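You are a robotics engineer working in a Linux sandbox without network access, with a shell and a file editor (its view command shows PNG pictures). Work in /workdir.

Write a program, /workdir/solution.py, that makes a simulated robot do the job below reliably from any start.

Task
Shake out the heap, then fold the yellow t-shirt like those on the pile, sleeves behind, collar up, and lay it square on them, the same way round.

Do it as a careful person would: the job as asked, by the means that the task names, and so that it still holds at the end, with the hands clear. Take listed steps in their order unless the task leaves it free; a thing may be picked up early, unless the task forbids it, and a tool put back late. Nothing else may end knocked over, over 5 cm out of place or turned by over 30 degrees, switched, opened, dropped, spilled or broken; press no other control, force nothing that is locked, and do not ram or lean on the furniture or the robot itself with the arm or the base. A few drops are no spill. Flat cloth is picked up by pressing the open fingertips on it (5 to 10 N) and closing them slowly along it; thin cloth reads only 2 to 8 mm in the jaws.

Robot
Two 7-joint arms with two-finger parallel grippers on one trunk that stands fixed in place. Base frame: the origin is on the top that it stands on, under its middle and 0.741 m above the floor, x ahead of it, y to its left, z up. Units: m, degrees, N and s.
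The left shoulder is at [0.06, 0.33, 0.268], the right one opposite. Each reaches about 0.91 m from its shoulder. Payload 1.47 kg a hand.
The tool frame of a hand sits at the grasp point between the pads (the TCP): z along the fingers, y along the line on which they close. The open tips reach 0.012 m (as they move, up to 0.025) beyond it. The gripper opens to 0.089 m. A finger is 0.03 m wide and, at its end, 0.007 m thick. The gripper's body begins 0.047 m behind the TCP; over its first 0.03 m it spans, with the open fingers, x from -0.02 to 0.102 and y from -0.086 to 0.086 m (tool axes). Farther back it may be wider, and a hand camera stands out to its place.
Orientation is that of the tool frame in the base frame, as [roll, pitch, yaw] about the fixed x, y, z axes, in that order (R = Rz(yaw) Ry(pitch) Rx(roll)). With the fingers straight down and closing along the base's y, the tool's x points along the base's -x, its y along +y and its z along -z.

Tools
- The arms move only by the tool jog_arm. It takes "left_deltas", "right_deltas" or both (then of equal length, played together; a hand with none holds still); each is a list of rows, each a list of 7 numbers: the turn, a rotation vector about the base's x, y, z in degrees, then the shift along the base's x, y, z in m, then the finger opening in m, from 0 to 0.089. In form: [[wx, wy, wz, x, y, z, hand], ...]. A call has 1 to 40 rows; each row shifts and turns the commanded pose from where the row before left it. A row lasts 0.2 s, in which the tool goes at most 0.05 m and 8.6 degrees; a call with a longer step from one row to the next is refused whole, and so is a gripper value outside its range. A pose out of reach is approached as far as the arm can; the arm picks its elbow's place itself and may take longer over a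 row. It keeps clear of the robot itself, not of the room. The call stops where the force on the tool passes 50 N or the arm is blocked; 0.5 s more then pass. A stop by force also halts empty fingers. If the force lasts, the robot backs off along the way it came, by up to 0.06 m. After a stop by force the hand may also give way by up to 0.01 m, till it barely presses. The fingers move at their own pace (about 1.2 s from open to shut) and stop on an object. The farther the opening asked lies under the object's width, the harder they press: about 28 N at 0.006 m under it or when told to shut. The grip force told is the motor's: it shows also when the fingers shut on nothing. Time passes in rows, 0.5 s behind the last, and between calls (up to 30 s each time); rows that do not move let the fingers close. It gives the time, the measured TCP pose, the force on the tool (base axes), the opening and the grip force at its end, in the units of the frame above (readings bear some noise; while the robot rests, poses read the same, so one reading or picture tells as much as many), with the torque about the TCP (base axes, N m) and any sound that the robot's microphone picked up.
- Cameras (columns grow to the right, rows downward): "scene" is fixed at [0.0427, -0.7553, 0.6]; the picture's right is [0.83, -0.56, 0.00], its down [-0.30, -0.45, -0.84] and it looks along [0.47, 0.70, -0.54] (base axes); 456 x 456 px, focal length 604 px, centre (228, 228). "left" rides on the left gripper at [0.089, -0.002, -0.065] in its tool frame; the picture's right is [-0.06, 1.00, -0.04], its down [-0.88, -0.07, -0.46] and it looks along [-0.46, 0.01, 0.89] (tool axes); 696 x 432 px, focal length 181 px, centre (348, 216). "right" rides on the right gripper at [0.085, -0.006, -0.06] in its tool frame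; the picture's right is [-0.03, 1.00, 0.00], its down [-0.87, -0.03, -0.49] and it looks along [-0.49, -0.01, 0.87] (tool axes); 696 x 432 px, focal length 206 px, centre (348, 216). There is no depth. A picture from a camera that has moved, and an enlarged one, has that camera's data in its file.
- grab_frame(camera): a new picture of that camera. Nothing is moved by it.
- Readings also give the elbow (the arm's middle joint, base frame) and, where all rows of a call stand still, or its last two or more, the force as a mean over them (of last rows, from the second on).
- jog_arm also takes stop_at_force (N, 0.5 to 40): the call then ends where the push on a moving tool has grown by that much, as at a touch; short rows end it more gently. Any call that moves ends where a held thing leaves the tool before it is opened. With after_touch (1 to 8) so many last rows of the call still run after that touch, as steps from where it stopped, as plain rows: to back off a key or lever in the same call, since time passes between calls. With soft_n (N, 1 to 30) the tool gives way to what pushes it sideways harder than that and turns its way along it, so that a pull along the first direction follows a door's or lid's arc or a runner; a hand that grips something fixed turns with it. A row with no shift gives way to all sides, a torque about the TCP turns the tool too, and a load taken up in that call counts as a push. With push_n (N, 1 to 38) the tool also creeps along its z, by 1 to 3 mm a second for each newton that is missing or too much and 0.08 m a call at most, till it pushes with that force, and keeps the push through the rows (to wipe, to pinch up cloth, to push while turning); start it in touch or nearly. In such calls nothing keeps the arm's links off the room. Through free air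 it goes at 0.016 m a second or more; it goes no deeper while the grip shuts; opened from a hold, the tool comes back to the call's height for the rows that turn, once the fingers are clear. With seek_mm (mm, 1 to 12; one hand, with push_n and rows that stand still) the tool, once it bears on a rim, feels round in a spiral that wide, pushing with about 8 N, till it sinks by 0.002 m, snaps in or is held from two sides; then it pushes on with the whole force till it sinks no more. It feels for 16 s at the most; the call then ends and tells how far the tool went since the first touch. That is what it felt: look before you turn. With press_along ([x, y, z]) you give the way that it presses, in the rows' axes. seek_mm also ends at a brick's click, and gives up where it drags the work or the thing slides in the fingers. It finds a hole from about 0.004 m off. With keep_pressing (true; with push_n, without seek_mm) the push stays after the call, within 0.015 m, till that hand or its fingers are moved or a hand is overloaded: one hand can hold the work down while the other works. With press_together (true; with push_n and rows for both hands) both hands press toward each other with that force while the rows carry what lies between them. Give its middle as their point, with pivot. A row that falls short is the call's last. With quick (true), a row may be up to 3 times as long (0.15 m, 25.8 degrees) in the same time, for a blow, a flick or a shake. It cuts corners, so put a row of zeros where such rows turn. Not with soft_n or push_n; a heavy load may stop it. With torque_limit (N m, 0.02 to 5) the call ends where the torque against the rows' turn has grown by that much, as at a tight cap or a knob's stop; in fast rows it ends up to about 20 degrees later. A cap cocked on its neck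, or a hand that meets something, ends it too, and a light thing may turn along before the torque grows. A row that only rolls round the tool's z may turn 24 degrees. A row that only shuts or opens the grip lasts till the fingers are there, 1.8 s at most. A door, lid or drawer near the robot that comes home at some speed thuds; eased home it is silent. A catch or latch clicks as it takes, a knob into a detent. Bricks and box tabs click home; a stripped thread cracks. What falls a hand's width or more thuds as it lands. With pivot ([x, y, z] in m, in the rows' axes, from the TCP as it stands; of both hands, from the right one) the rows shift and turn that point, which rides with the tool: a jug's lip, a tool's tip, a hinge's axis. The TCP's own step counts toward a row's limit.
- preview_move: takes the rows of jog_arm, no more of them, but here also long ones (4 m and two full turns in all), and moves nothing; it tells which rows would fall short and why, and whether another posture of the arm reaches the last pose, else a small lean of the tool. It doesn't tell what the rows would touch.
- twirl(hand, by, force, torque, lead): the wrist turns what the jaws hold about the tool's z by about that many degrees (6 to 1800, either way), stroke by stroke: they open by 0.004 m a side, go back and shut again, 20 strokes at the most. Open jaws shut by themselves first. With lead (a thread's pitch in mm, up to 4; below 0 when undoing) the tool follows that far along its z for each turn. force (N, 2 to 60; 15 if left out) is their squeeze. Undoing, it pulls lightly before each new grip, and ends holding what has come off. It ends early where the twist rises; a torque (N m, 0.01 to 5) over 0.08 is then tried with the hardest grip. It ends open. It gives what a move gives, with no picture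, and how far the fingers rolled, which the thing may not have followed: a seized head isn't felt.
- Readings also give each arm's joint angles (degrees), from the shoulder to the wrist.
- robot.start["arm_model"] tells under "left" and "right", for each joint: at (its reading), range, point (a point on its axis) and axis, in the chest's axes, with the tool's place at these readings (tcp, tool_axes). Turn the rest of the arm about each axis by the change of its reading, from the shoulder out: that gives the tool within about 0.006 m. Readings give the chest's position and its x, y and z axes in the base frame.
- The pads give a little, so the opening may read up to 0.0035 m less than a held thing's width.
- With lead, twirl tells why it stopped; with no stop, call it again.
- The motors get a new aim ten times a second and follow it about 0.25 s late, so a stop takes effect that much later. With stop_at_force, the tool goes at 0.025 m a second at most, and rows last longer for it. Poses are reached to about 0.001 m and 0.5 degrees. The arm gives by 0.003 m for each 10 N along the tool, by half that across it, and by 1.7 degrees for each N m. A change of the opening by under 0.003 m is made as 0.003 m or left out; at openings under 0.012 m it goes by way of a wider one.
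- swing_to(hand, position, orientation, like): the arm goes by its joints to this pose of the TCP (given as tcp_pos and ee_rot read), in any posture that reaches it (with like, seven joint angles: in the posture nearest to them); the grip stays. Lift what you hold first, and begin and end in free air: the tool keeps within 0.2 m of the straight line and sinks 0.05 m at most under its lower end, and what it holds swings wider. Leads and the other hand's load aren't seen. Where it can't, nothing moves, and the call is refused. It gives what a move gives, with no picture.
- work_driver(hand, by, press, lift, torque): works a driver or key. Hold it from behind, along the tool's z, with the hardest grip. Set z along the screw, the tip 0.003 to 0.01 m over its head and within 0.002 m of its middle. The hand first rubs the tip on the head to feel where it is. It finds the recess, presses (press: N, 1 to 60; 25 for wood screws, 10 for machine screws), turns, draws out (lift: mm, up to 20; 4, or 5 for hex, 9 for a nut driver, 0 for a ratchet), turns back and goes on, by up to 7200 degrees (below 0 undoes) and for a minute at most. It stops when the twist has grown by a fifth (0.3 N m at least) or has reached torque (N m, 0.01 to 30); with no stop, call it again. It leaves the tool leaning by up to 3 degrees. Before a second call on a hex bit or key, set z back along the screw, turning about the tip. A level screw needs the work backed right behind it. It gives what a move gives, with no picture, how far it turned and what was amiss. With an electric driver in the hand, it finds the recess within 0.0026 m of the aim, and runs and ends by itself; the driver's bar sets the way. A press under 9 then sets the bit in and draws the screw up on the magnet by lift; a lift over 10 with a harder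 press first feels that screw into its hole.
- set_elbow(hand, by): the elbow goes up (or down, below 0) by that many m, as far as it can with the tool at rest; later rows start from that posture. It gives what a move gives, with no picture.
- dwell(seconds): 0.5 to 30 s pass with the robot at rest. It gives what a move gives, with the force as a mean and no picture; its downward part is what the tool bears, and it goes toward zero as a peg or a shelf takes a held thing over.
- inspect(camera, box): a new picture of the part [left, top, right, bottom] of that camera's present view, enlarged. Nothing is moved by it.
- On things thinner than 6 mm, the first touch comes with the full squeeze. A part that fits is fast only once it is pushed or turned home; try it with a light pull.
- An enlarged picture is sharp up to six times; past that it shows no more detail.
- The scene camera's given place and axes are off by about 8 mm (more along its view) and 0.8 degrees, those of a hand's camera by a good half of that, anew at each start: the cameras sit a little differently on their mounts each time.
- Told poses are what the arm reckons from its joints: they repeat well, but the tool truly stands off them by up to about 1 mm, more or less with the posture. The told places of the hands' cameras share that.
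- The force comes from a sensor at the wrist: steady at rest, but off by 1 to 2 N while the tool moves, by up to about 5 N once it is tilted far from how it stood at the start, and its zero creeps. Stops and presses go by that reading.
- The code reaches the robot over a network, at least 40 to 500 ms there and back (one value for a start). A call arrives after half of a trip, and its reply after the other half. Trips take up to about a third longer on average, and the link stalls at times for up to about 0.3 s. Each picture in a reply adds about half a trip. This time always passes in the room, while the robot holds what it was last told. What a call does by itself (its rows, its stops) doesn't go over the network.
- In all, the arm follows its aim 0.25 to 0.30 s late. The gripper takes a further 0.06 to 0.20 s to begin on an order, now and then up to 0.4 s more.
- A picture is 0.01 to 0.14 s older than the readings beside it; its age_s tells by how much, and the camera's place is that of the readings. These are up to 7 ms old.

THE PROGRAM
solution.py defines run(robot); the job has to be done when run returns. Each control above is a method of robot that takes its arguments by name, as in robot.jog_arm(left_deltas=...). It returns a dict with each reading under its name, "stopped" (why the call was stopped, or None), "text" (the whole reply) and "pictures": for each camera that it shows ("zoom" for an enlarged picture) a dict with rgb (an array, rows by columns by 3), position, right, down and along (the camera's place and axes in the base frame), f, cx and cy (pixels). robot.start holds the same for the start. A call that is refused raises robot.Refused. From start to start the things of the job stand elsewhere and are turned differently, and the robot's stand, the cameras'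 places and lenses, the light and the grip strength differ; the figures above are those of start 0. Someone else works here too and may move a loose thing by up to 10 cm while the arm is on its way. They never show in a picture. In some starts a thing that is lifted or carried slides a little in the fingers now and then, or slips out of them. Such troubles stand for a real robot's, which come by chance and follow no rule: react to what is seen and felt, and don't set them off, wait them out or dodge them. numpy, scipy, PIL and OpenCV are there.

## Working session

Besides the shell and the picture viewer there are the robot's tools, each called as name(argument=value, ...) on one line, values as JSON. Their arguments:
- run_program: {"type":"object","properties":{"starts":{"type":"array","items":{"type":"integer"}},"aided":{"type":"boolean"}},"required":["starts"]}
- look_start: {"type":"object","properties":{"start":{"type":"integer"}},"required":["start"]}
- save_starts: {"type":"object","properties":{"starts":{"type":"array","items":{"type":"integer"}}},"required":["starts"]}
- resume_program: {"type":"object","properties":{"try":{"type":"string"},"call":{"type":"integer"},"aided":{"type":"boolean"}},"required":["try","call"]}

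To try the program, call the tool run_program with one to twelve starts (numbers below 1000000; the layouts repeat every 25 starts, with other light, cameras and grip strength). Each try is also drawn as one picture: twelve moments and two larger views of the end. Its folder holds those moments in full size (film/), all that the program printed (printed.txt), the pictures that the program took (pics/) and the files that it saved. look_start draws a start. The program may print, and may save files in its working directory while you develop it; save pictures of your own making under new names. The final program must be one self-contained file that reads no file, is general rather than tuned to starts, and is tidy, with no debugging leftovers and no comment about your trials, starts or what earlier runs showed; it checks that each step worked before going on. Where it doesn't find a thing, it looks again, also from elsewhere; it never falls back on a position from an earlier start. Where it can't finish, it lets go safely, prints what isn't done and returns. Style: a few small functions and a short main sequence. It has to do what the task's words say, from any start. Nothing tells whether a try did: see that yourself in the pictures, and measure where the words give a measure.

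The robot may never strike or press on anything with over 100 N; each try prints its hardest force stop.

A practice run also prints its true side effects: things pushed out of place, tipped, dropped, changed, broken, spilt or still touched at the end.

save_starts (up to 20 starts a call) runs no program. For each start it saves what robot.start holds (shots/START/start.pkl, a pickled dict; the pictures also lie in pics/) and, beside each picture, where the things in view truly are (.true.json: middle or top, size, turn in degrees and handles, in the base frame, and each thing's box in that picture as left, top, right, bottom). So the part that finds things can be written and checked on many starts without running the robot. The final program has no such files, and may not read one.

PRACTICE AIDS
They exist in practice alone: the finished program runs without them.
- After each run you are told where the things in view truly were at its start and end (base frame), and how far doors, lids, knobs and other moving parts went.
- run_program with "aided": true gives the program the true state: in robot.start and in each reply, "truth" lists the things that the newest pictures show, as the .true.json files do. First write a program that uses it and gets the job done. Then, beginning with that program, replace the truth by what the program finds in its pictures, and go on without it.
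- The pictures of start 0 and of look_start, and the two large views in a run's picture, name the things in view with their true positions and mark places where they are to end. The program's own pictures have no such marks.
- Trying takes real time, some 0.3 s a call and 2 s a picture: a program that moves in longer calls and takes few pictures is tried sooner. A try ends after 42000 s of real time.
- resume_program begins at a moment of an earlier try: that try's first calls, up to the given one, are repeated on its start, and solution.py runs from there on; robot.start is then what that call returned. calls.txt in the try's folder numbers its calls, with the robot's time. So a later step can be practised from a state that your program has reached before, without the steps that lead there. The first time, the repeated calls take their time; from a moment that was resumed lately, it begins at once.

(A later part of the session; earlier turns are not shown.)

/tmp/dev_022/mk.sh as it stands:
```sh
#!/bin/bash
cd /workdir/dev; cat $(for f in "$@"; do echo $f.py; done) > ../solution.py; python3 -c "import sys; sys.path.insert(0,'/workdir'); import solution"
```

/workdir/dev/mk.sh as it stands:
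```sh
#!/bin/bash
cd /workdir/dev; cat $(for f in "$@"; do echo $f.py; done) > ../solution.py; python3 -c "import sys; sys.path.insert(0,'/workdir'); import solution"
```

```bash
cd /workdir; wc -l dev/*.py solution.py; cat dev/b.sh
```

```text
   124 dev/base.py
    82 dev/cam.py
   232 dev/core.py
    21 dev/dbg.py
    35 dev/dbg2.py
    16 dev/e.py
    27 dev/hold.py
   308 dev/job.py
   267 dev/job_029.py
   244 dev/job_aided.py
    17 dev/lint.py
    18 dev/m.py
    60 dev/mask.py
    45 dev/mask_old.py
    30 dev/mkset.py
    24 dev/o.py
    12 dev/p1.py
    31 dev/prn.py
   123 dev/see.py
    57 dev/shape.py
    78 dev/stub.py
    17 dev/t1.py
    24 dev/t10.py
    26 dev/t11.py
    17 dev/t12.py
    26 dev/t13.py
    12 dev/t14.py
    26 dev/t15.py
    16 dev/t16.py
    17 dev/t17.py
    12 dev/t2.py
    21 dev/t20.py
    12 dev/t21.py
    22 dev/t22.py
    11 dev/t23.py
    30 dev/t24.py
    15 dev/t25.py
    22 dev/t26.py
    36 dev/t27.py
    12 dev/t28.py
    13 dev/t29.py
    31 dev/t3.py
    23 dev/t4.py
    16 dev/t5.py
    15 dev/t6.py
    17 dev/t7.py
    27 dev/t8.py
    44 dev/t9.py
    38 dev/table.py
    20 dev/u.py
    15 dev/v.py
   151 dev/x1.py
    23 dev/x2.py
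    26 dev/x3.py
    33 dev/x4.py
    25 dev/x5.py
    91 dev/xh.py
   958 solution.py
  3791 total
/workdir/dev/mk.sh core hold cam table prn mask shape see job "$@"
```

```bash
cd /workdir; cat dev/job.py
```

```text
# ---------------------------------------------------------------- ways of two hands

CORNERS = np.array([[0, 0], [0, 0.16], [0.26, 0.16], [0.26, 0.195], [0.33, 0.2], [0.39, 0.16], [0.435, 0.055], [0.425, 0]])
OUTLINE = np.vstack([np.linspace(a, b, 6) * [1, side] for a, b in itertools.pairwise(CORNERS) for side in (1, -1)])
HEM_SPAN = WIDTH - 0.022
CREASE = np.array([[0.023, 0.071, 0.155], [0.403, 0.074, 0.185]])   # its ends, and how high they are raised
MIDDLE_SPAN = 0.134
LIFTING = np.array([[0.21, 0, 0.006], [0.21, 0, 0.15], [0.21, 0, 0.29]])
STACKING = np.array([[-0.135, 0, 0.235], [-0.105, 0, 0.19], [0.06, 0, 0.045], [0.088, 0, 0.025]])


def laying(length):
    """The path on which a hanging sheet of this length is drawn down flat."""
    return np.array([[length + 0.05, 0, length + 0.03], [length - 0.04, 0, length - 0.035], [0.06, 0, 0.045], [0.02, 0, 0.009]])


def between(middles, line, span):
    """Both hands' fingertips, a span apart round these middles; line is the bearing from right to left."""
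    half = at_height(np.asarray(span)[..., None] / 2 * unit(line), 0)
    return {"left": middles + half, "right": middles - half}


def abreast(path, frames, sign, span):
    """Both hands beside a path given in a frame; with sign 1 the left hand is on the frame's left."""
    return between(placed(path, frames), frames[..., 2:] + 90 * sign, span)


def side_fold(frames, side, crease=CREASE):
    """The paths on which the ends of a crease are raised till the side hangs free, and laid down on top of it."""
    swing = np.array([[0, 0, 0], [0, -0.3, 0.47], [0, -0.95, 1], [0, -0.42, 0.5], [0, -0.09, 0.16], [0, 0.01, 0.06]])
    return [placed(([along, across, 0] + up * swing) * [1, side, 1], frames) for along, across, up in crease]


def joined(*paths):
    """Two-hand paths, linked by moves in which the line between the hands turns without the arms crossing."""
    whole = paths[0]
    for path in paths[1:]:
        ends = [(p["left"][k], p["right"][k]) for p, k in ((whole, -1), (path, 0))]
        link = np.linspace(*[[*(a + b) / 2, 90 + wrap(bearing(a - b) - 90), norm(a - b)] for a, b in ends], 6)[1:-1]
        link = between(link[:, :3], link[:, 3], link[:, 4])
        whole = {hand: np.vstack([whole[hand], link[hand], path[hand]]) for hand in HANDS}
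    return whole


def posed(paths):
    """Poses for two paths: jaws closing square to the line between the hands, unless they would not be level."""
    line = paths["left"] - paths["right"]
    options = []
    for hand in HANDS:
        out, lean = azimuth(hand, paths[hand]), lean_for(hand, paths[hand][0])
        options.append([])
        for turn in range(0, 360, 15):
            roll = np.unwrap(wrap(bearing(line) + turn - out), period=360)
            cost = unit(turn)[1] ** 2 + (lean * unit(roll[0])[1] / 6) ** 2 + (np.abs(roll).max() / 165) ** 12
            options[-1].append((cost, np.c_[paths[hand], out + roll, 0 * out, 0 * out]))

    def cost_of(left, right):
        gap = np.min([norm(left[1][:, :2] + a * unit(left[1][:, 3]) - right[1][:, :2] - b * unit(right[1][:, 3]))
                      for a, b in ((0, 0.09), (0.09, 0), (0.09, 0.09))])
        return left[0] + right[0] + 100 * max(0.115 - gap, 0)

    best = min(itertools.product(*options), key=lambda both: cost_of(*both))
    return {hand: option[1] for hand, option in zip(HANDS, best)}


def part(ways, which):
    return {hand: way[which] for hand, way in ways.items()}


def best_place(bench, outline, sign, span, afterwards):
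    """The frame at which a hanging sheet is best laid down: on free table, and handy for the arms now and afterwards."""
    frames = np.stack(np.meshgrid(np.arange(0.1, 0.66, 0.015), np.arange(-0.5, 0.5, 0.015), np.arange(-180, 180, 7.5)), -1)
    frames = frames[bench.free(frames[..., :2]) > min(0.12, bench.free(bench.middle) / 2)]
    length = outline[:, 0].max()
    frames[:, :2] -= length / 2 * unit(frames[:, 2])

    def cramped(frames):
        body = bench.free(placed(np.clip(outline, [0, -WIDTH / 2], [length, WIDTH / 2]), frames)).min(-1)
        whole = bench.free(placed(outline, frames)).min(-1)
        return (np.minimum(body - 0.03, 0) / 0.025) ** 2 + (np.minimum(whole - 0.015, 0) / 0.06) ** 2

    cost = np.zeros(len(frames))
    for term in (cramped, lambda frames: strain(abreast(laying(length), frames, sign, span), pinch=False), afterwards):
        hopeful = cost < cost.min() + 2
        frames, cost = frames[hopeful], cost[hopeful] + term(frames[hopeful])
    return frames[cost.argmin()]


def to_take(along, sign):
    """The cost of taking the hem, when it lies so far along the frames."""
    return lambda frames: 5 * strain(abreast([[along, 0, 0]], frames, sign, HEM_SPAN))


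def to_fold(frames):
    def for_side(ways):
        rolls = [lean_for(hand, way[..., 0, :]) * unit(azimuth(hand, way[..., 0, :]) - frames[..., 2])[..., 1]
                 for hand, way in ways.items()]
        return strain(ways) + sum((roll / 7) ** 2 for roll in rolls)

    sides = [np.min([for_side(dict(zip(hands, side_fold(frames, side)))) for hands in (HANDS, HANDS[::-1])], 0)
             for side in (1, -1)]
    return sum(sides) + 2 * strain(abreast(LIFTING, frames, -1, MIDDLE_SPAN))


# ---------------------------------------------------------------- shaking out

def grip(arms, ways, opening, inward, thickness=0.0008):
    """Pinches the cloth where the ways begin; a hand that gets too little of it tries again farther in."""
    poses = {hand: way[0] + [0, 0, 0.005, 0, 0, 0] for hand, way in ways.items()}
    for _ in range(2):
        arms.pinch(poses, opening)
        if arms.holds(poses, thickness):
            return
        for hand, pose in poses.items():
            pose[:2] += (not arms.holds([hand], thickness)) * 0.008 * unit(bearing(inward - pose[:2]))
        arms.release(poses)
    raise Failed("the fingers do not get hold of the cloth")


def stretch(arms):
    """Draws the hands apart till the cloth between them is taut; returns their span."""
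    def span_and_pull():
        line = arms.pose("left")[:3] - arms.pose("right")[:3]
        pull = np.subtract(arms.reading["right_wrist_force"], arms.reading["left_wrist_force"]) / 2
        return norm(line), line / norm(line), pull @ line / norm(line)

    arms.shift(HANDS, [0, 0, 0], 3)
    span, line, slack = span_and_pull()
    pull = slack
    while span < 0.45 and pull - slack < 0.7:
        arms.jog({hand: [np.r_[0, 0, 0, step * line]] + [np.zeros(6)] * 3 for hand, step in zip(HANDS, (0.014, -0.014))})
        if not arms.holds(HANDS):
            raise Failed("the shirt slipped")
        span, line, pull = span_and_pull()
    return span


def shake_and_lay(arms, bench, picks, inward, path, frame, sign, slack=False):
    """Lifts the shirt by two points, shakes it and draws it down onto the table so that it trails along the frame."""
    if strain(picks) > 3:
        hand = min(HANDS, key=lambda hand: strain({hand: picks[hand]}))
        grip(arms, {hand: [np.r_[picks[hand][0] + [0, 0, bench.z], azimuth(hand, picks[hand]), 0, 0]]}, 0.04, inward)
        return put_down(arms, bench)
    span = norm(picks["left"][0] - picks["right"][0])
    paths = joined({hand: tip + [[0, 0, 0], [0, 0, 0.15]] for hand, tip in picks.items()},
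                   between(at_height([bench.middle], 0.52), 90, span), abreast(path, frame, sign, span))
    ways = posed({hand: tips + [0, 0, bench.z] for hand, tips in paths.items()})
    grip(arms, ways, 0.04 if slack else 0.032, inward)
    bench.felt(min(arms.pose(hand)[2] for hand in HANDS))
    arms.carry(part(ways, np.s_[1:7]), 0.045)
    if slack:
        apart = (paths["left"] - paths["right"]) * (stretch(arms) / span - 1) / 2
        ways["left"][:, :3] += apart
        ways["right"][:, :3] -= apart
    arms.jog(dict.fromkeys(HANDS, [[0, 0, 0, 0, 0, up] for up in (-0.07, 0, 0.07, 0) * 2]), quick=True)
    arms.carry(part(ways, np.s_[7:12]))
    arms.shift(HANDS, [0, 0, 0], 3)
    arms.carry(part(ways, np.s_[12:]))
    arms.release(HANDS)


def put_down(arms, bench):
    """Lets go of the shirt; if it hangs from a hand, after drawing it down along the middle of the table."""
    for hand, other in (HANDS[::-1], HANDS):
        if arms.holds([hand]):
            arms.release([other])
            path = at_height(bench.middle, bench.z) + [[0, 0, 0.55], [0.13, 0, 0.5], [-0.15, 0, 0.03]]
            ways = {hand: np.vstack([at_height(arms.pose(hand), 0.55), path]),
                    other: np.tile(at_height(BASE[other] + [0.3, 0.7 * BASE[other][1]], 0.4), (4, 1))}
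            arms.move({h: np.c_[way, azimuth(h, way), np.zeros((4, 2))] for h, way in ways.items()})
    arms.release(HANDS)


def open_out(arms, bench, cells, used):
    """Shakes a heap out by two far corners; returns where they were laid down."""
    picks = shared_out(at_height(far_corners(cells, used), 0)[:, None])
    length = 0.36 if used else 0.3
    outline = np.vstack([np.clip(OUTLINE, [0, -0.17], [length, 0.17]), [[0, 0.22], [0, -0.22]]])
    frame = best_place(bench, outline, -1, 0.42, to_take(0.275, 1))
    shake_and_lay(arms, bench, picks, cells.mean(0), laying(length + 0.02), frame, -1, slack=True)
    return [arms.pose(hand)[:2] for hand in HANDS]


def lay_by_hem(arms, bench, cells, hem):
    """Shakes the shirt by its hem and lays it down for folding, or first so that the hands can change corners."""
    picks = {sign: {hand: hem_corner(cells, hem, side * sign)[None] for hand, side in zip(HANDS, (1, -1))}
             for sign in (1, -1)}
    sign, length, afterwards = -1, LENGTH, to_fold
    if strain(picks[-1]) > max(1.2, strain(picks[1])):
        sign, length, afterwards = 1, 0.28, to_take(0.01, -1)
    frame = best_place(bench, np.minimum(OUTLINE, length), sign, HEM_SPAN, afterwards)
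    shake_and_lay(arms, bench, picks[sign], cells.mean(0), laying(length), frame, sign)


def lay_by_shoulders(arms, bench, shoulders, chest, turn_over=False):
    """Shakes the shirt by its shoulders and lays it down with its hem open."""
    picks = shared_out(shoulders[:, None])
    line = (picks["left"] - picks["right"])[0]
    sign = np.sign(wrap(bearing(line) - bearing(chest - shoulders.mean(0)[:2]))) * (-1 if turn_over else 1)
    frame = best_place(bench, [LENGTH, 0] - OUTLINE, sign, norm(line), to_take(LENGTH - 0.03, sign))
    shake_and_lay(arms, bench, picks, chest, laying(LENGTH), frame, sign)


def spread_out(arms, bench):
    """Shakes the shirt out till it lies flat and face up where it can be folded; returns its points and its hem."""
    used = []
    for _ in range(10):
        cells = bench.shirt()
        hem = find_hem(cells)
        if hem is None:
            used = open_out(arms, bench, cells, used)
            continue
        length = min(edge(cells, hem, [0.2, side * CREASE[1, 1]], 0, 0.03)[0] for side in (1, -1))
        width = -np.diff(side_edges(cells, hem, [0.05, 0.12, 0.2]), axis=0).max()
        chest = placed([max(length - 0.14, 0.24), 0], hem)
        face_down = length > 0.8 * LENGTH and bench.print_near(np.r_[chest, hem[2]], bench.z + 0.004, 0.07) is None
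        in_place = length > 0.8 * LENGTH and to_fold(hem) < 5
        if face_down or in_place and length < 0.88 * LENGTH:
            shoulders = [[edge(cells, hem, [0.2, across], 0, 0.03)[0] - 0.016, across, 0] for across in (0.12, -0.12)]
            lay_by_shoulders(arms, bench, placed(shoulders, hem), chest, face_down)
        elif in_place and length > 0.915 * LENGTH and width > 0.96 * WIDTH:
            return cells, centred(cells, hem, [0.05, 0.12, 0.2])
        else:
            lay_by_hem(arms, bench, cells, hem)
    raise Failed("the shirt does not come to lie flat")


# ---------------------------------------------------------------- folding

class Untidy(Failed):
    """The shirt is badly folded. It lies face up, at a height over the table, with its print at a frame."""

    def __init__(self, why, frame, height):
        super().__init__(why)
        self.shoulders, self.chest = placed([[0.115, 0.072, height], [0.115, -0.072, height]], frame), frame[:2]


def fold_side(arms, bench, cells, hem, side):
    """Folds one side with its sleeve behind the body; returns the points that the shirt then covers."""
    for _ in range(2):
        crease = CREASE.copy()
        crease[1, 0] = min(crease[1, 0], edge(cells, hem, [0.2, side * (crease[1, 1] - 0.015)], 0, 0.03)[0] - 0.022)
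        ways = posed(shared_out([path + [0, 0, bench.z] for path in side_fold(hem, side, crease)]))
        grip(arms, ways, 0.03, cells.mean(0))
        arms.carry(part(ways, np.s_[1:]), 0.03)
        arms.release(HANDS)
        cells, stations = bench.shirt(), np.arange(0.03, 0.38, 0.04)
        reach = side * side_edges(cells, hem, stations)[(1 - side) // 2]
        if np.abs(reach - np.interp(stations, *CREASE.T[:2]) - 0.007).max() < 0.016:
            return cells
    raise Untidy("a side does not fold behind", np.r_[placed(PRINT_ON_SHIRT, hem), hem[2]], 0.005)


def side_by_side(paths):
    """Poses for hands that are close together: turned alike, and leaning apart."""
    line = bearing(paths["left"] - paths["right"])
    heading = min(line, line + 180, key=lambda h: max(np.abs(wrap(h - azimuth(*way))).max() for way in paths.items()))
    left = np.c_[paths["left"], heading, -10 * unit(line)]
    return {"left": left, "right": np.c_[paths["right"], heading, tilt_for("left", left) + 20 * unit(line)]}


def lay_on_pile(arms, bench, strip):
    """Lifts the strip by its middle, so that it hangs doubled, and lays it on the pile, collar first."""
    pile = bench.pile + [0, 0, 180]
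    ways = side_by_side(joined(abreast(LIFTING + [0, 0, bench.z], strip, -1, MIDDLE_SPAN),
                               abreast(STACKING + [0, 0, bench.pile_z], pile, 1, MIDDLE_SPAN)))
    for way in ways.values():
        way[-2:, 4:] -= 25 * unit(pile[2])
    grip(arms, ways, 0.07, placed(LIFTING[0, :2], strip), thickness=0.0055)
    arms.carry(part(ways, np.s_[1:8]), 0.03)
    arms.shift(HANDS, [0, 0, 0], 3)
    arms.carry(part(ways, np.s_[8:]), 0.03)
    arms.release(HANDS)


def check_pile(bench):
    """Makes sure that the shirt lies square on the pile, with nothing sticking out."""
    bench.stand_round(bench.pile, 0.45, 25)
    wanted = np.r_[placed(PRINT_ON_PILE, bench.pile), bench.pile[2]]
    mark = bench.print_near(wanted, bench.pile_z + 0.03, 0.08)
    cells = bench.cloth(bench.pile, 0.22, bench.pile_z + 0.012, bench.on_table)
    if mark is None:
        raise Untidy("the shirt's front is not on top", wanted, PILE_HEIGHT + 0.03)
    if norm(local(mark, wanted)) > 0.028 or abs(mark[2] - wanted[2]) > 10:
        raise Untidy("the shirt lies askew on the pile", mark, PILE_HEIGHT + 0.03)
    if (np.abs(local(cells, bench.pile)) > PILE_HALF + 0.025).sum() * CELL ** 2 > 0.0001:
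        raise Untidy("part of the shirt sticks out of the pile", mark, PILE_HEIGHT + 0.03)


def run(robot):
    arms, bench, trouble = Arms(robot), None, None
    for _ in range(ATTEMPTS):
        try:
            bench = bench or Bench(arms)
            if isinstance(trouble, Untidy):
                lay_by_shoulders(arms, bench, trouble.shoulders, trouble.chest)
            cells, hem = spread_out(arms, bench)
            for side in (-1, 1):
                cells = fold_side(arms, bench, cells, hem, side)
            lay_on_pile(arms, bench, centred(cells, hem, [0.05, 0.15, 0.21, 0.27, 0.36]))
            check_pile(bench)
            return
        except Failed as failure:
            trouble = failure
            put_down(arms, bench)
    print("The shirt is not folded and on the pile:", trouble)
```

```bash
cd /workdir; cat dev/core.py dev/hold.py; cat dev/dbg.py dev/dbg2.py
```

```text
"""Shake out a heaped t-shirt, fold it like those on the pile and lay it on them."""
import itertools

import cv2
import numpy as np
from scipy import ndimage, optimize, spatial
from scipy.spatial.transform import Rotation

HANDS = ("left", "right")
BASE = {"left": np.array([0.06, 0.33]), "right": np.array([0.06, -0.33])}
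SHOULDER_Z, UPPER_ARM, FOREARM = 0.268, 0.298, 0.351
TOOL, WRIST_OFFSET, TIP = 0.271, 0.076, 0.024   # wrist to fingertips, wrist to tool axis, TCP to fingertips
WRIST_REACH = 0.63
OPEN = 0.089
ATTEMPTS = 5

# The shirts. Their points are given along them from the hem, across them from the middle, and upward.
WIDTH, LENGTH = 0.32, 0.435
PRINT_SIZE, PRINT_ON_SHIRT, PRINT_ON_PILE = 0.092, np.array([0.283, 0]), np.array([-0.043, 0.002])
PILE_HALF, PILE_HEIGHT = np.array([0.113, 0.093]), 0.034


class Failed(Exception):
    """A step that cannot be done."""


# ---------------------------------------------------------------- geometry

def wrap(angle):
    return (angle + 180) % 360 - 180


def bearing(v):
    v = np.asarray(v)
    return np.degrees(np.arctan2(v[..., 1], v[..., 0]))


def unit(angle):
    return np.stack([np.cos(np.radians(angle)), np.sin(np.radians(angle))], -1)


def norm(v):
    return np.linalg.norm(v, axis=-1)


def at_height(xy, z):
    xy = np.asarray(xy, float)[..., :2]
    return np.concatenate([xy, np.broadcast_to(z, xy.shape[:-1])[..., None]], -1)


def placed(points, frame):
    """Points (along, across[, height]) of one or many frames (x, y, angle), in the base frame."""
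    points, frame = np.asarray(points, float), np.asarray(frame, float)
    frame = frame.reshape(frame.shape[:-1] + (1,) * (points.ndim - 1) + (3,))
    xy = frame[..., :2] + points[..., :1] * unit(frame[..., 2]) + points[..., 1:2] * unit(frame[..., 2] + 90)
    return at_height(xy, points[..., 2]) if points.shape[-1] == 3 else xy


def local(points, frame):
    return (np.asarray(points)[..., :2] - frame[:2]) @ np.stack([unit(frame[2]), unit(frame[2] + 90)], 1)


# ---------------------------------------------------------------- what the arms can reach

def azimuth(hand, tip):
    return bearing(np.asarray(tip)[..., :2] - BASE[hand])


def lean_for(hand, tip, wish=0):
    """The outward lean of the fingers nearest to the wish: far points need much, near ones less than none."""
    out, up = norm(tip[..., :2] - BASE[hand]), tip[..., 2] - SHOULDER_Z
    far, link = np.hypot(out, up), np.hypot(TOOL, WRIST_OFFSET)
    slack = np.arccos(np.clip((far ** 2 + link ** 2 - WRIST_REACH ** 2) / (2 * far * link), -1, 1))
    outward = np.degrees(np.arctan2(out, -up) - np.arctan2(WRIST_OFFSET, TOOL) - slack)
    return np.clip(wish, outward, 220 * (out - np.interp(tip[..., 2], [0.02, 0.14], [0.215, 0.13])))


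BALL_RADII = np.array([0.025, 0.055, 0.05, 0.055, 0.06, 0.055, 0.06, 0.07, 0.08, 0.07, 0.07])


def arm_balls(hand, tip):
    """Centres of balls that cover the arm from fingers to foot, and by how much it falls short."""
    out = norm(tip[..., :2] - BASE[hand])
    lean = lean_for(hand, tip)
    end, back = np.stack([out, tip[..., 2] - SHOULDER_Z], -1), unit(90 + lean)
    wrist = end + TOOL * back - WRIST_OFFSET * unit(lean)
    far = norm(wrist)
    bend = np.arccos(np.clip((far ** 2 + UPPER_ARM ** 2 - FOREARM ** 2) / (2 * far * UPPER_ARM), -1, 1))
    elbow = UPPER_ARM * unit(bearing(wrist) + np.degrees(bend))
    flat = np.stack([end + d * back for d in (0.03, 0.1, 0.18, 0.26)]
                    + [wrist + f * (elbow - wrist) for f in (0, 0.25, 0.5, 0.75, 1)]
                    + [0 * wrist, 0 * wrist - [0, 0.16]], -2)
    xy = BASE[hand] + flat[..., :1] * unit(azimuth(hand, tip))[..., None, :]
    return at_height(xy, flat[..., 1] + SHOULDER_Z), np.maximum(far - WRIST_REACH, 0)


def room(tips):
    """The least gap between the arms, and to the trunk, with the fingertips at these points; below 0 out of reach."""
    balls = {hand: arm_balls(hand, tip) for hand, tip in tips.items()}
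    gaps = [np.where(short > 0.003, -short, (norm(b[..., :2]) - BALL_RADII - 0.04).min(-1))
            for b, short in balls.values()]
    if len(balls) == 2:
        apart = norm(balls["left"][0][..., :, None, :] - balls["right"][0][..., None, :, :])
        gaps.append((apart - BALL_RADII[:, None] - BALL_RADII).min((-1, -2)))
    return np.min(gaps, 0)


def strain(paths, pinch=True):
    """How awkward fingertip paths (..., point, xyz) are for the arms; they cannot be done from about 3 on."""
    cost = (np.maximum(0.07 - room(paths).min(-1), 0) / 0.05) ** 4
    for hand, path in paths.items():
        lean = np.abs(lean_for(hand, path))
        cost = cost + pinch * (lean[..., 0] / 20) ** 2 + (lean[..., -1] / 60) ** 2 + (lean.max(-1) / 150) ** 2
    return cost


def shared_out(paths):
    """Two paths, by the hands that do them best."""
    return min((dict(zip(hands, paths)) for hands in (HANDS, HANDS[::-1])), key=strain)


def tilting(tilt):
    """The rotation that takes downward fingers toward a level vector, by its length in degrees."""
    return Rotation.from_rotvec(at_height(tilt[..., ::-1] * [1, -1], 0), degrees=True)


def tilt_for(hand, poses):
    """The tilts that the poses wish for, changed as far as the arm needs."""
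    out = unit(azimuth(hand, poses))
    wish = (poses[:, 4:] * out).sum(1)
    return poses[:, 4:] + out * (lean_for(hand, poses, wish) - wish)[:, None]


# ---------------------------------------------------------------- moving

class Arms:
    """Moves the hands. A pose is the fingertips' x, y, z, the bearing of the camera and the wished tilt (x, y)."""

    def __init__(self, robot):
        self.robot, self.reading = robot, robot.start
        self.opening = dict.fromkeys(HANDS, OPEN)

    def tcp(self, hand):
        return (np.array(self.reading[hand + "_tcp_pos"]),
                Rotation.from_euler("xyz", self.reading[hand + "_ee_rot"], degrees=True))

    def pose(self, hand):
        position, rotation = self.tcp(hand)
        along = rotation.apply([0, 0, 1])
        tilt = unit(bearing(along)) * bearing([-along[2], norm(along[:2])])
        return np.r_[position + TIP * along, bearing((tilting(tilt).inv() * rotation).apply([1, 0, 0])), tilt]

    def jog(self, rows, **options):
        """Plays rows of turns and shifts; tells whether all of them ran."""
        for first in range(0, len(next(iter(rows.values()))), 40):
            deltas = {hand + "_deltas": [[*map(float, row), self.opening[hand]][:7] for row in part[first:first + 40]]
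                      for hand, part in rows.items()}
            self.reading = self.robot.jog_arm(**deltas, **options)
            if self.reading["stopped"] or "out of reach" in self.reading["text"]:
                return False
        return True

    def move(self, ways, step=0.04, ease=True, **options):
        """Takes the hands through their poses together, by at most step metres a row."""
        turn = 20 if options.get("quick") else 7.5
        ways = {hand: np.vstack([self.pose(hand), way]) for hand, way in ways.items()}
        for way in ways.values():
            way[:, 3] = np.unwrap(way[:, 3], period=360)
        last = len(way) - 1

        def rows_at(times, hand):
            poses = np.stack([np.interp(times, np.arange(last + 1), column) for column in ways[hand].T], -1)
            upright = Rotation.from_euler("xz", np.c_[np.full(len(poses), 180), poses[:, 3]], degrees=True)
            tips, turns = poses[:, :3], tilting(tilt_for(hand, poses)) * upright
            askew = (self.tcp(hand)[1] * turns[0].inv()).as_rotvec()
            turns = Rotation.from_rotvec(np.maximum(1 - times, 0)[:, None] * askew) * turns
            return np.hstack([(turns[1:] * turns[:-1].inv()).as_rotvec(degrees=True),
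                              np.diff(tips - TIP * turns.apply([0, 0, 1]), axis=0)])

        fine = np.linspace(0, last, 60 * last + 1)
        effort = np.max([np.maximum(norm(rows[:, :3]) / turn, norm(rows[:, 3:]) / step)
                         for rows in (rows_at(fine, hand) for hand in ways)], 0)
        effort = np.r_[0, np.cumsum(effort + 1e-9)]
        pace = np.ones(int(np.ceil(effort[-1])))
        if ease:
            pace = np.convolve(pace, [1, 1, 1])
        times = np.interp(np.r_[0, np.cumsum(pace)] / pace.sum() * effort[-1], effort, fine)
        return self.jog({hand: rows_at(times, hand) for hand in ways}, **options)

    def travel(self, goals):
        """Takes empty hands to their poses: up, across by a way that keeps the arms apart, and down."""
        now = {hand: self.pose(hand) for hand in HANDS}
        goals = {**now, **goals}

        def way(hand, tucked):
            ends = np.array([now[hand], goals[hand]])
            ends[:, 2] = np.maximum(ends[:, 2], 0.16)
            poses = np.linspace(*ends, 9)
            if tucked:
                out = np.interp(np.arange(9), [0, 2, 6, 8], np.repeat(azimuth(hand, ends), 2))
                far = np.interp(np.arange(9), [0, 2, 6, 8], np.insert(norm(ends[:, :2] - BASE[hand]), 1, [0.24, 0.24]))
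            else:
                out, far = np.linspace(*azimuth(hand, ends), 9), np.linspace(*norm(ends[:, :2] - BASE[hand]), 9)
            poses[:, :2] = BASE[hand] + far[:, None] * unit(out)
            poses[:, 3] = out + np.linspace(*wrap(ends[:, 3] - azimuth(hand, ends)), 9)
            return poses

        options = [{"left": way("left", a), "right": way("right", b)} for a, b in ((0, 0), (1, 0), (0, 1), (1, 1))]
        best = max(options, key=lambda ways: min(room({h: w[1:-1, :3] for h, w in ways.items()}).min(), 0.06))
        if not self.move(best, step=0.1, ease=False, quick=True):
            self.unwind()
            self.move({hand: way[-1] for hand, way in best.items()})
        self.unwind()

    def unwind(self):
        """Brings elbows that have wandered sideways back over their arms."""
        for hand in HANDS:
            joints, pose = self.reading[hand + "_joint angles"], self.pose(hand)
            if max(abs(joints[2]), abs(joints[4])) > 20:
                out, sign = azimuth(hand, pose), np.sign(BASE[hand][1])
                like = [-sign * out, 0, 0, 100, 0, 80, sign * wrap(pose[3] - out)]
                try:
                    self.reading = self.robot.swing_to(hand=hand, position=self.reading[hand + "_tcp_pos"],
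                                                       orientation=self.reading[hand + "_ee_rot"], like=[*map(float, like)])
                except self.robot.Refused:
                    continue

    def shift(self, hands, by, rows=1, **options):
        return self.jog({hand: [np.r_[0, 0, 0, np.divide(by, rows)]] * rows for hand in hands}, **options)

    def holds(self, hands, thickness=0.0008):
        return all(self.opening[hand] == 0 and self.reading[hand + "_width"] > thickness for hand in hands)

    def press(self, hands, force):
        """Lets the fingertips sink till they bear on what is under them."""
        for rows in (3, 4, 6, 10, 10):
            self.shift(hands, [0, 0, 0], rows, push_n=force)
            if all(self.reading[hand + "_wrist_force"][2] > 0.6 * force for hand in hands):
                break

    def pinch(self, poses, opening):
        """Presses the open fingertips on the cloth at these poses and closes them slowly."""
        self.opening.update(dict.fromkeys(poses, opening))
        self.travel(poses)
        if not self.move({hand: pose + [0, 0, 0.006, 0, 0, 0] for hand, pose in poses.items()}):
            raise Failed("the hands do not get down to the cloth")
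        self.press(poses, 7)
        self.opening.update(dict.fromkeys(poses, 0.0))
        widths = np.r_[np.arange(opening - 0.005, 0.012, -0.005), 0, 0]
        self.jog(dict.fromkeys(poses, [[0, 0, 0.3 * (-1) ** k, 0, 0, 0, w] for k, w in enumerate(widths)]), push_n=7)

    def carry(self, ways, step=0.035, **options):
        if not (self.move(ways, step, **options) and self.holds(ways)):
            raise Failed("the shirt slipped or the arms were stopped")

    def release(self, hands):
        self.opening.update(dict.fromkeys(hands, 0.035))
        self.jog({hand: [np.r_[0, 0, 0, self.tcp(hand)[1].apply([0, 0, -back])] for back in [0.002] * 4 + [0.03] * 2]
                  for hand in hands})


import os, pickle, time
START = int(os.getcwd().split("start")[-1].split("_")[0]) if "start" in os.getcwd() else -1
DATA = {}
def log(*a):
    with open("log.txt", "a") as f: print(*a, file=f)
_jog = Arms.jog
def jog(self, rows, **o):
    t = time.time()
    ok = _jog(self, rows, **o)
    r = self.reading
    log("jog", len(next(iter(rows.values()))), o, "%.0fs t=%.1f" % (time.time() - t, r["t"]), *[(h[0], np.round(self.pose(h), 3).tolist(), r[h + "_wrist_force"], r[h + "_width"], [int(j) for j in r[h + "_joint angles"]]) for h in rows])
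    if not ok:
        m = "STOP t=%.1f %s %s" % (r["t"], r["stopped"], [l[:160] for l in r["text"].split("\n") if "reach" in l])
        log(m); print(m)
    return ok
Arms.jog = jog
def keep(name, value):
    DATA[name] = value
    pickle.dump(DATA, open("d.pkl", "wb"))
def note(*a):
    a = [np.round(x, 3).tolist() if isinstance(x, (np.ndarray, np.floating, float)) else x for x in a]
    log("##", *a)
COUNT = [0]
_find_cloth = find_cloth
def find_cloth(pictures, points, height, region):
    t = time.process_time(); c = _find_cloth(pictures, points, height, region)
    name = "c%02d" % COUNT[0]; COUNT[0] += 1
    pickle.dump((pictures, points[[0, 0, -1], [0, -1, 0]], height, region.astype(np.float16), c.astype(np.float32)), open(name + ".pkl", "wb"))
    F = np.r_[points[0, 0], bearing(points[0, -1] - points[0, 0])]
    m = np.zeros(region.shape, bool); ij = np.round(local(c, F) / CELL).astype(int); m[ij[:, 1], ij[:, 0]] = True
    ims = []
    for p in pictures:
        col, seen = from_above(p, points, height)
        im = np.clip(np.exp(col) - 12, 0, 255).astype(np.uint8)[..., ::-1].copy(); im[~(seen & (region > 0.003))] //= 2; im[grown(m, 1) & ~m] = (255, 0, 0); ims.append(im[::-1])
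    cv2.imwrite("v_" + name + ".png", np.hstack(ims)); note(name, len(c) * CELL ** 2, time.process_time() - t)
    return c
def traced(name, show, owner=None):
    f = getattr(owner, name) if owner else globals()[name]
    def g(*a, **k):
        r = f(*a, **k); note(name, *show(r, *a)); return r
    if owner: setattr(owner, name, g)
    else: globals()[name] = g
traced("find_print", lambda r, *a: r)
traced("find_hem", lambda r, c: [r] + ([] if r is None else [side_edges(c, r, [.05, .12, .2]), np.array([edge(c, r, [.2, s], 0, .03)[0] for s in (.075, -.075)])]))
traced("best_place", lambda r, *a: (a[-1].__name__, *r))
traced("mount_errors", lambda r, v: (len(v), *r))
traced("centred", lambda r, c, *a: (r, side_edges(c, r, [.04, .12, .21, .3, .37])))
traced("stretch", lambda r, *a: [r])
traced("pinch", lambda r, A, poses, o: [o, [A.reading[h + "_width"] for h in poses], np.array([A.pose(h)[2] for h in poses])], Arms)
traced("shirt", lambda r, B, *a: [B.pile, B.z, B.pile_z, keep("bench", {k: v for k, v in vars(B).items() if k not in ("arms",)})], Bench)
def report(B, wanted, mark, cells):
    q = local(cells, B.pile)
    print("end", None if mark is None else (np.round(local(mark, wanted), 3), round(mark[2] - wanted[2], 1)), np.round(q.min(0), 3), np.round(q.max(0), 3), "pile", np.round(B.pile, 3), round(B.z, 4), round(B.pile_z, 4))
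    keep("end", (B.close_ups(B.pile, 0.17), B.pile, B.pile_z))
```

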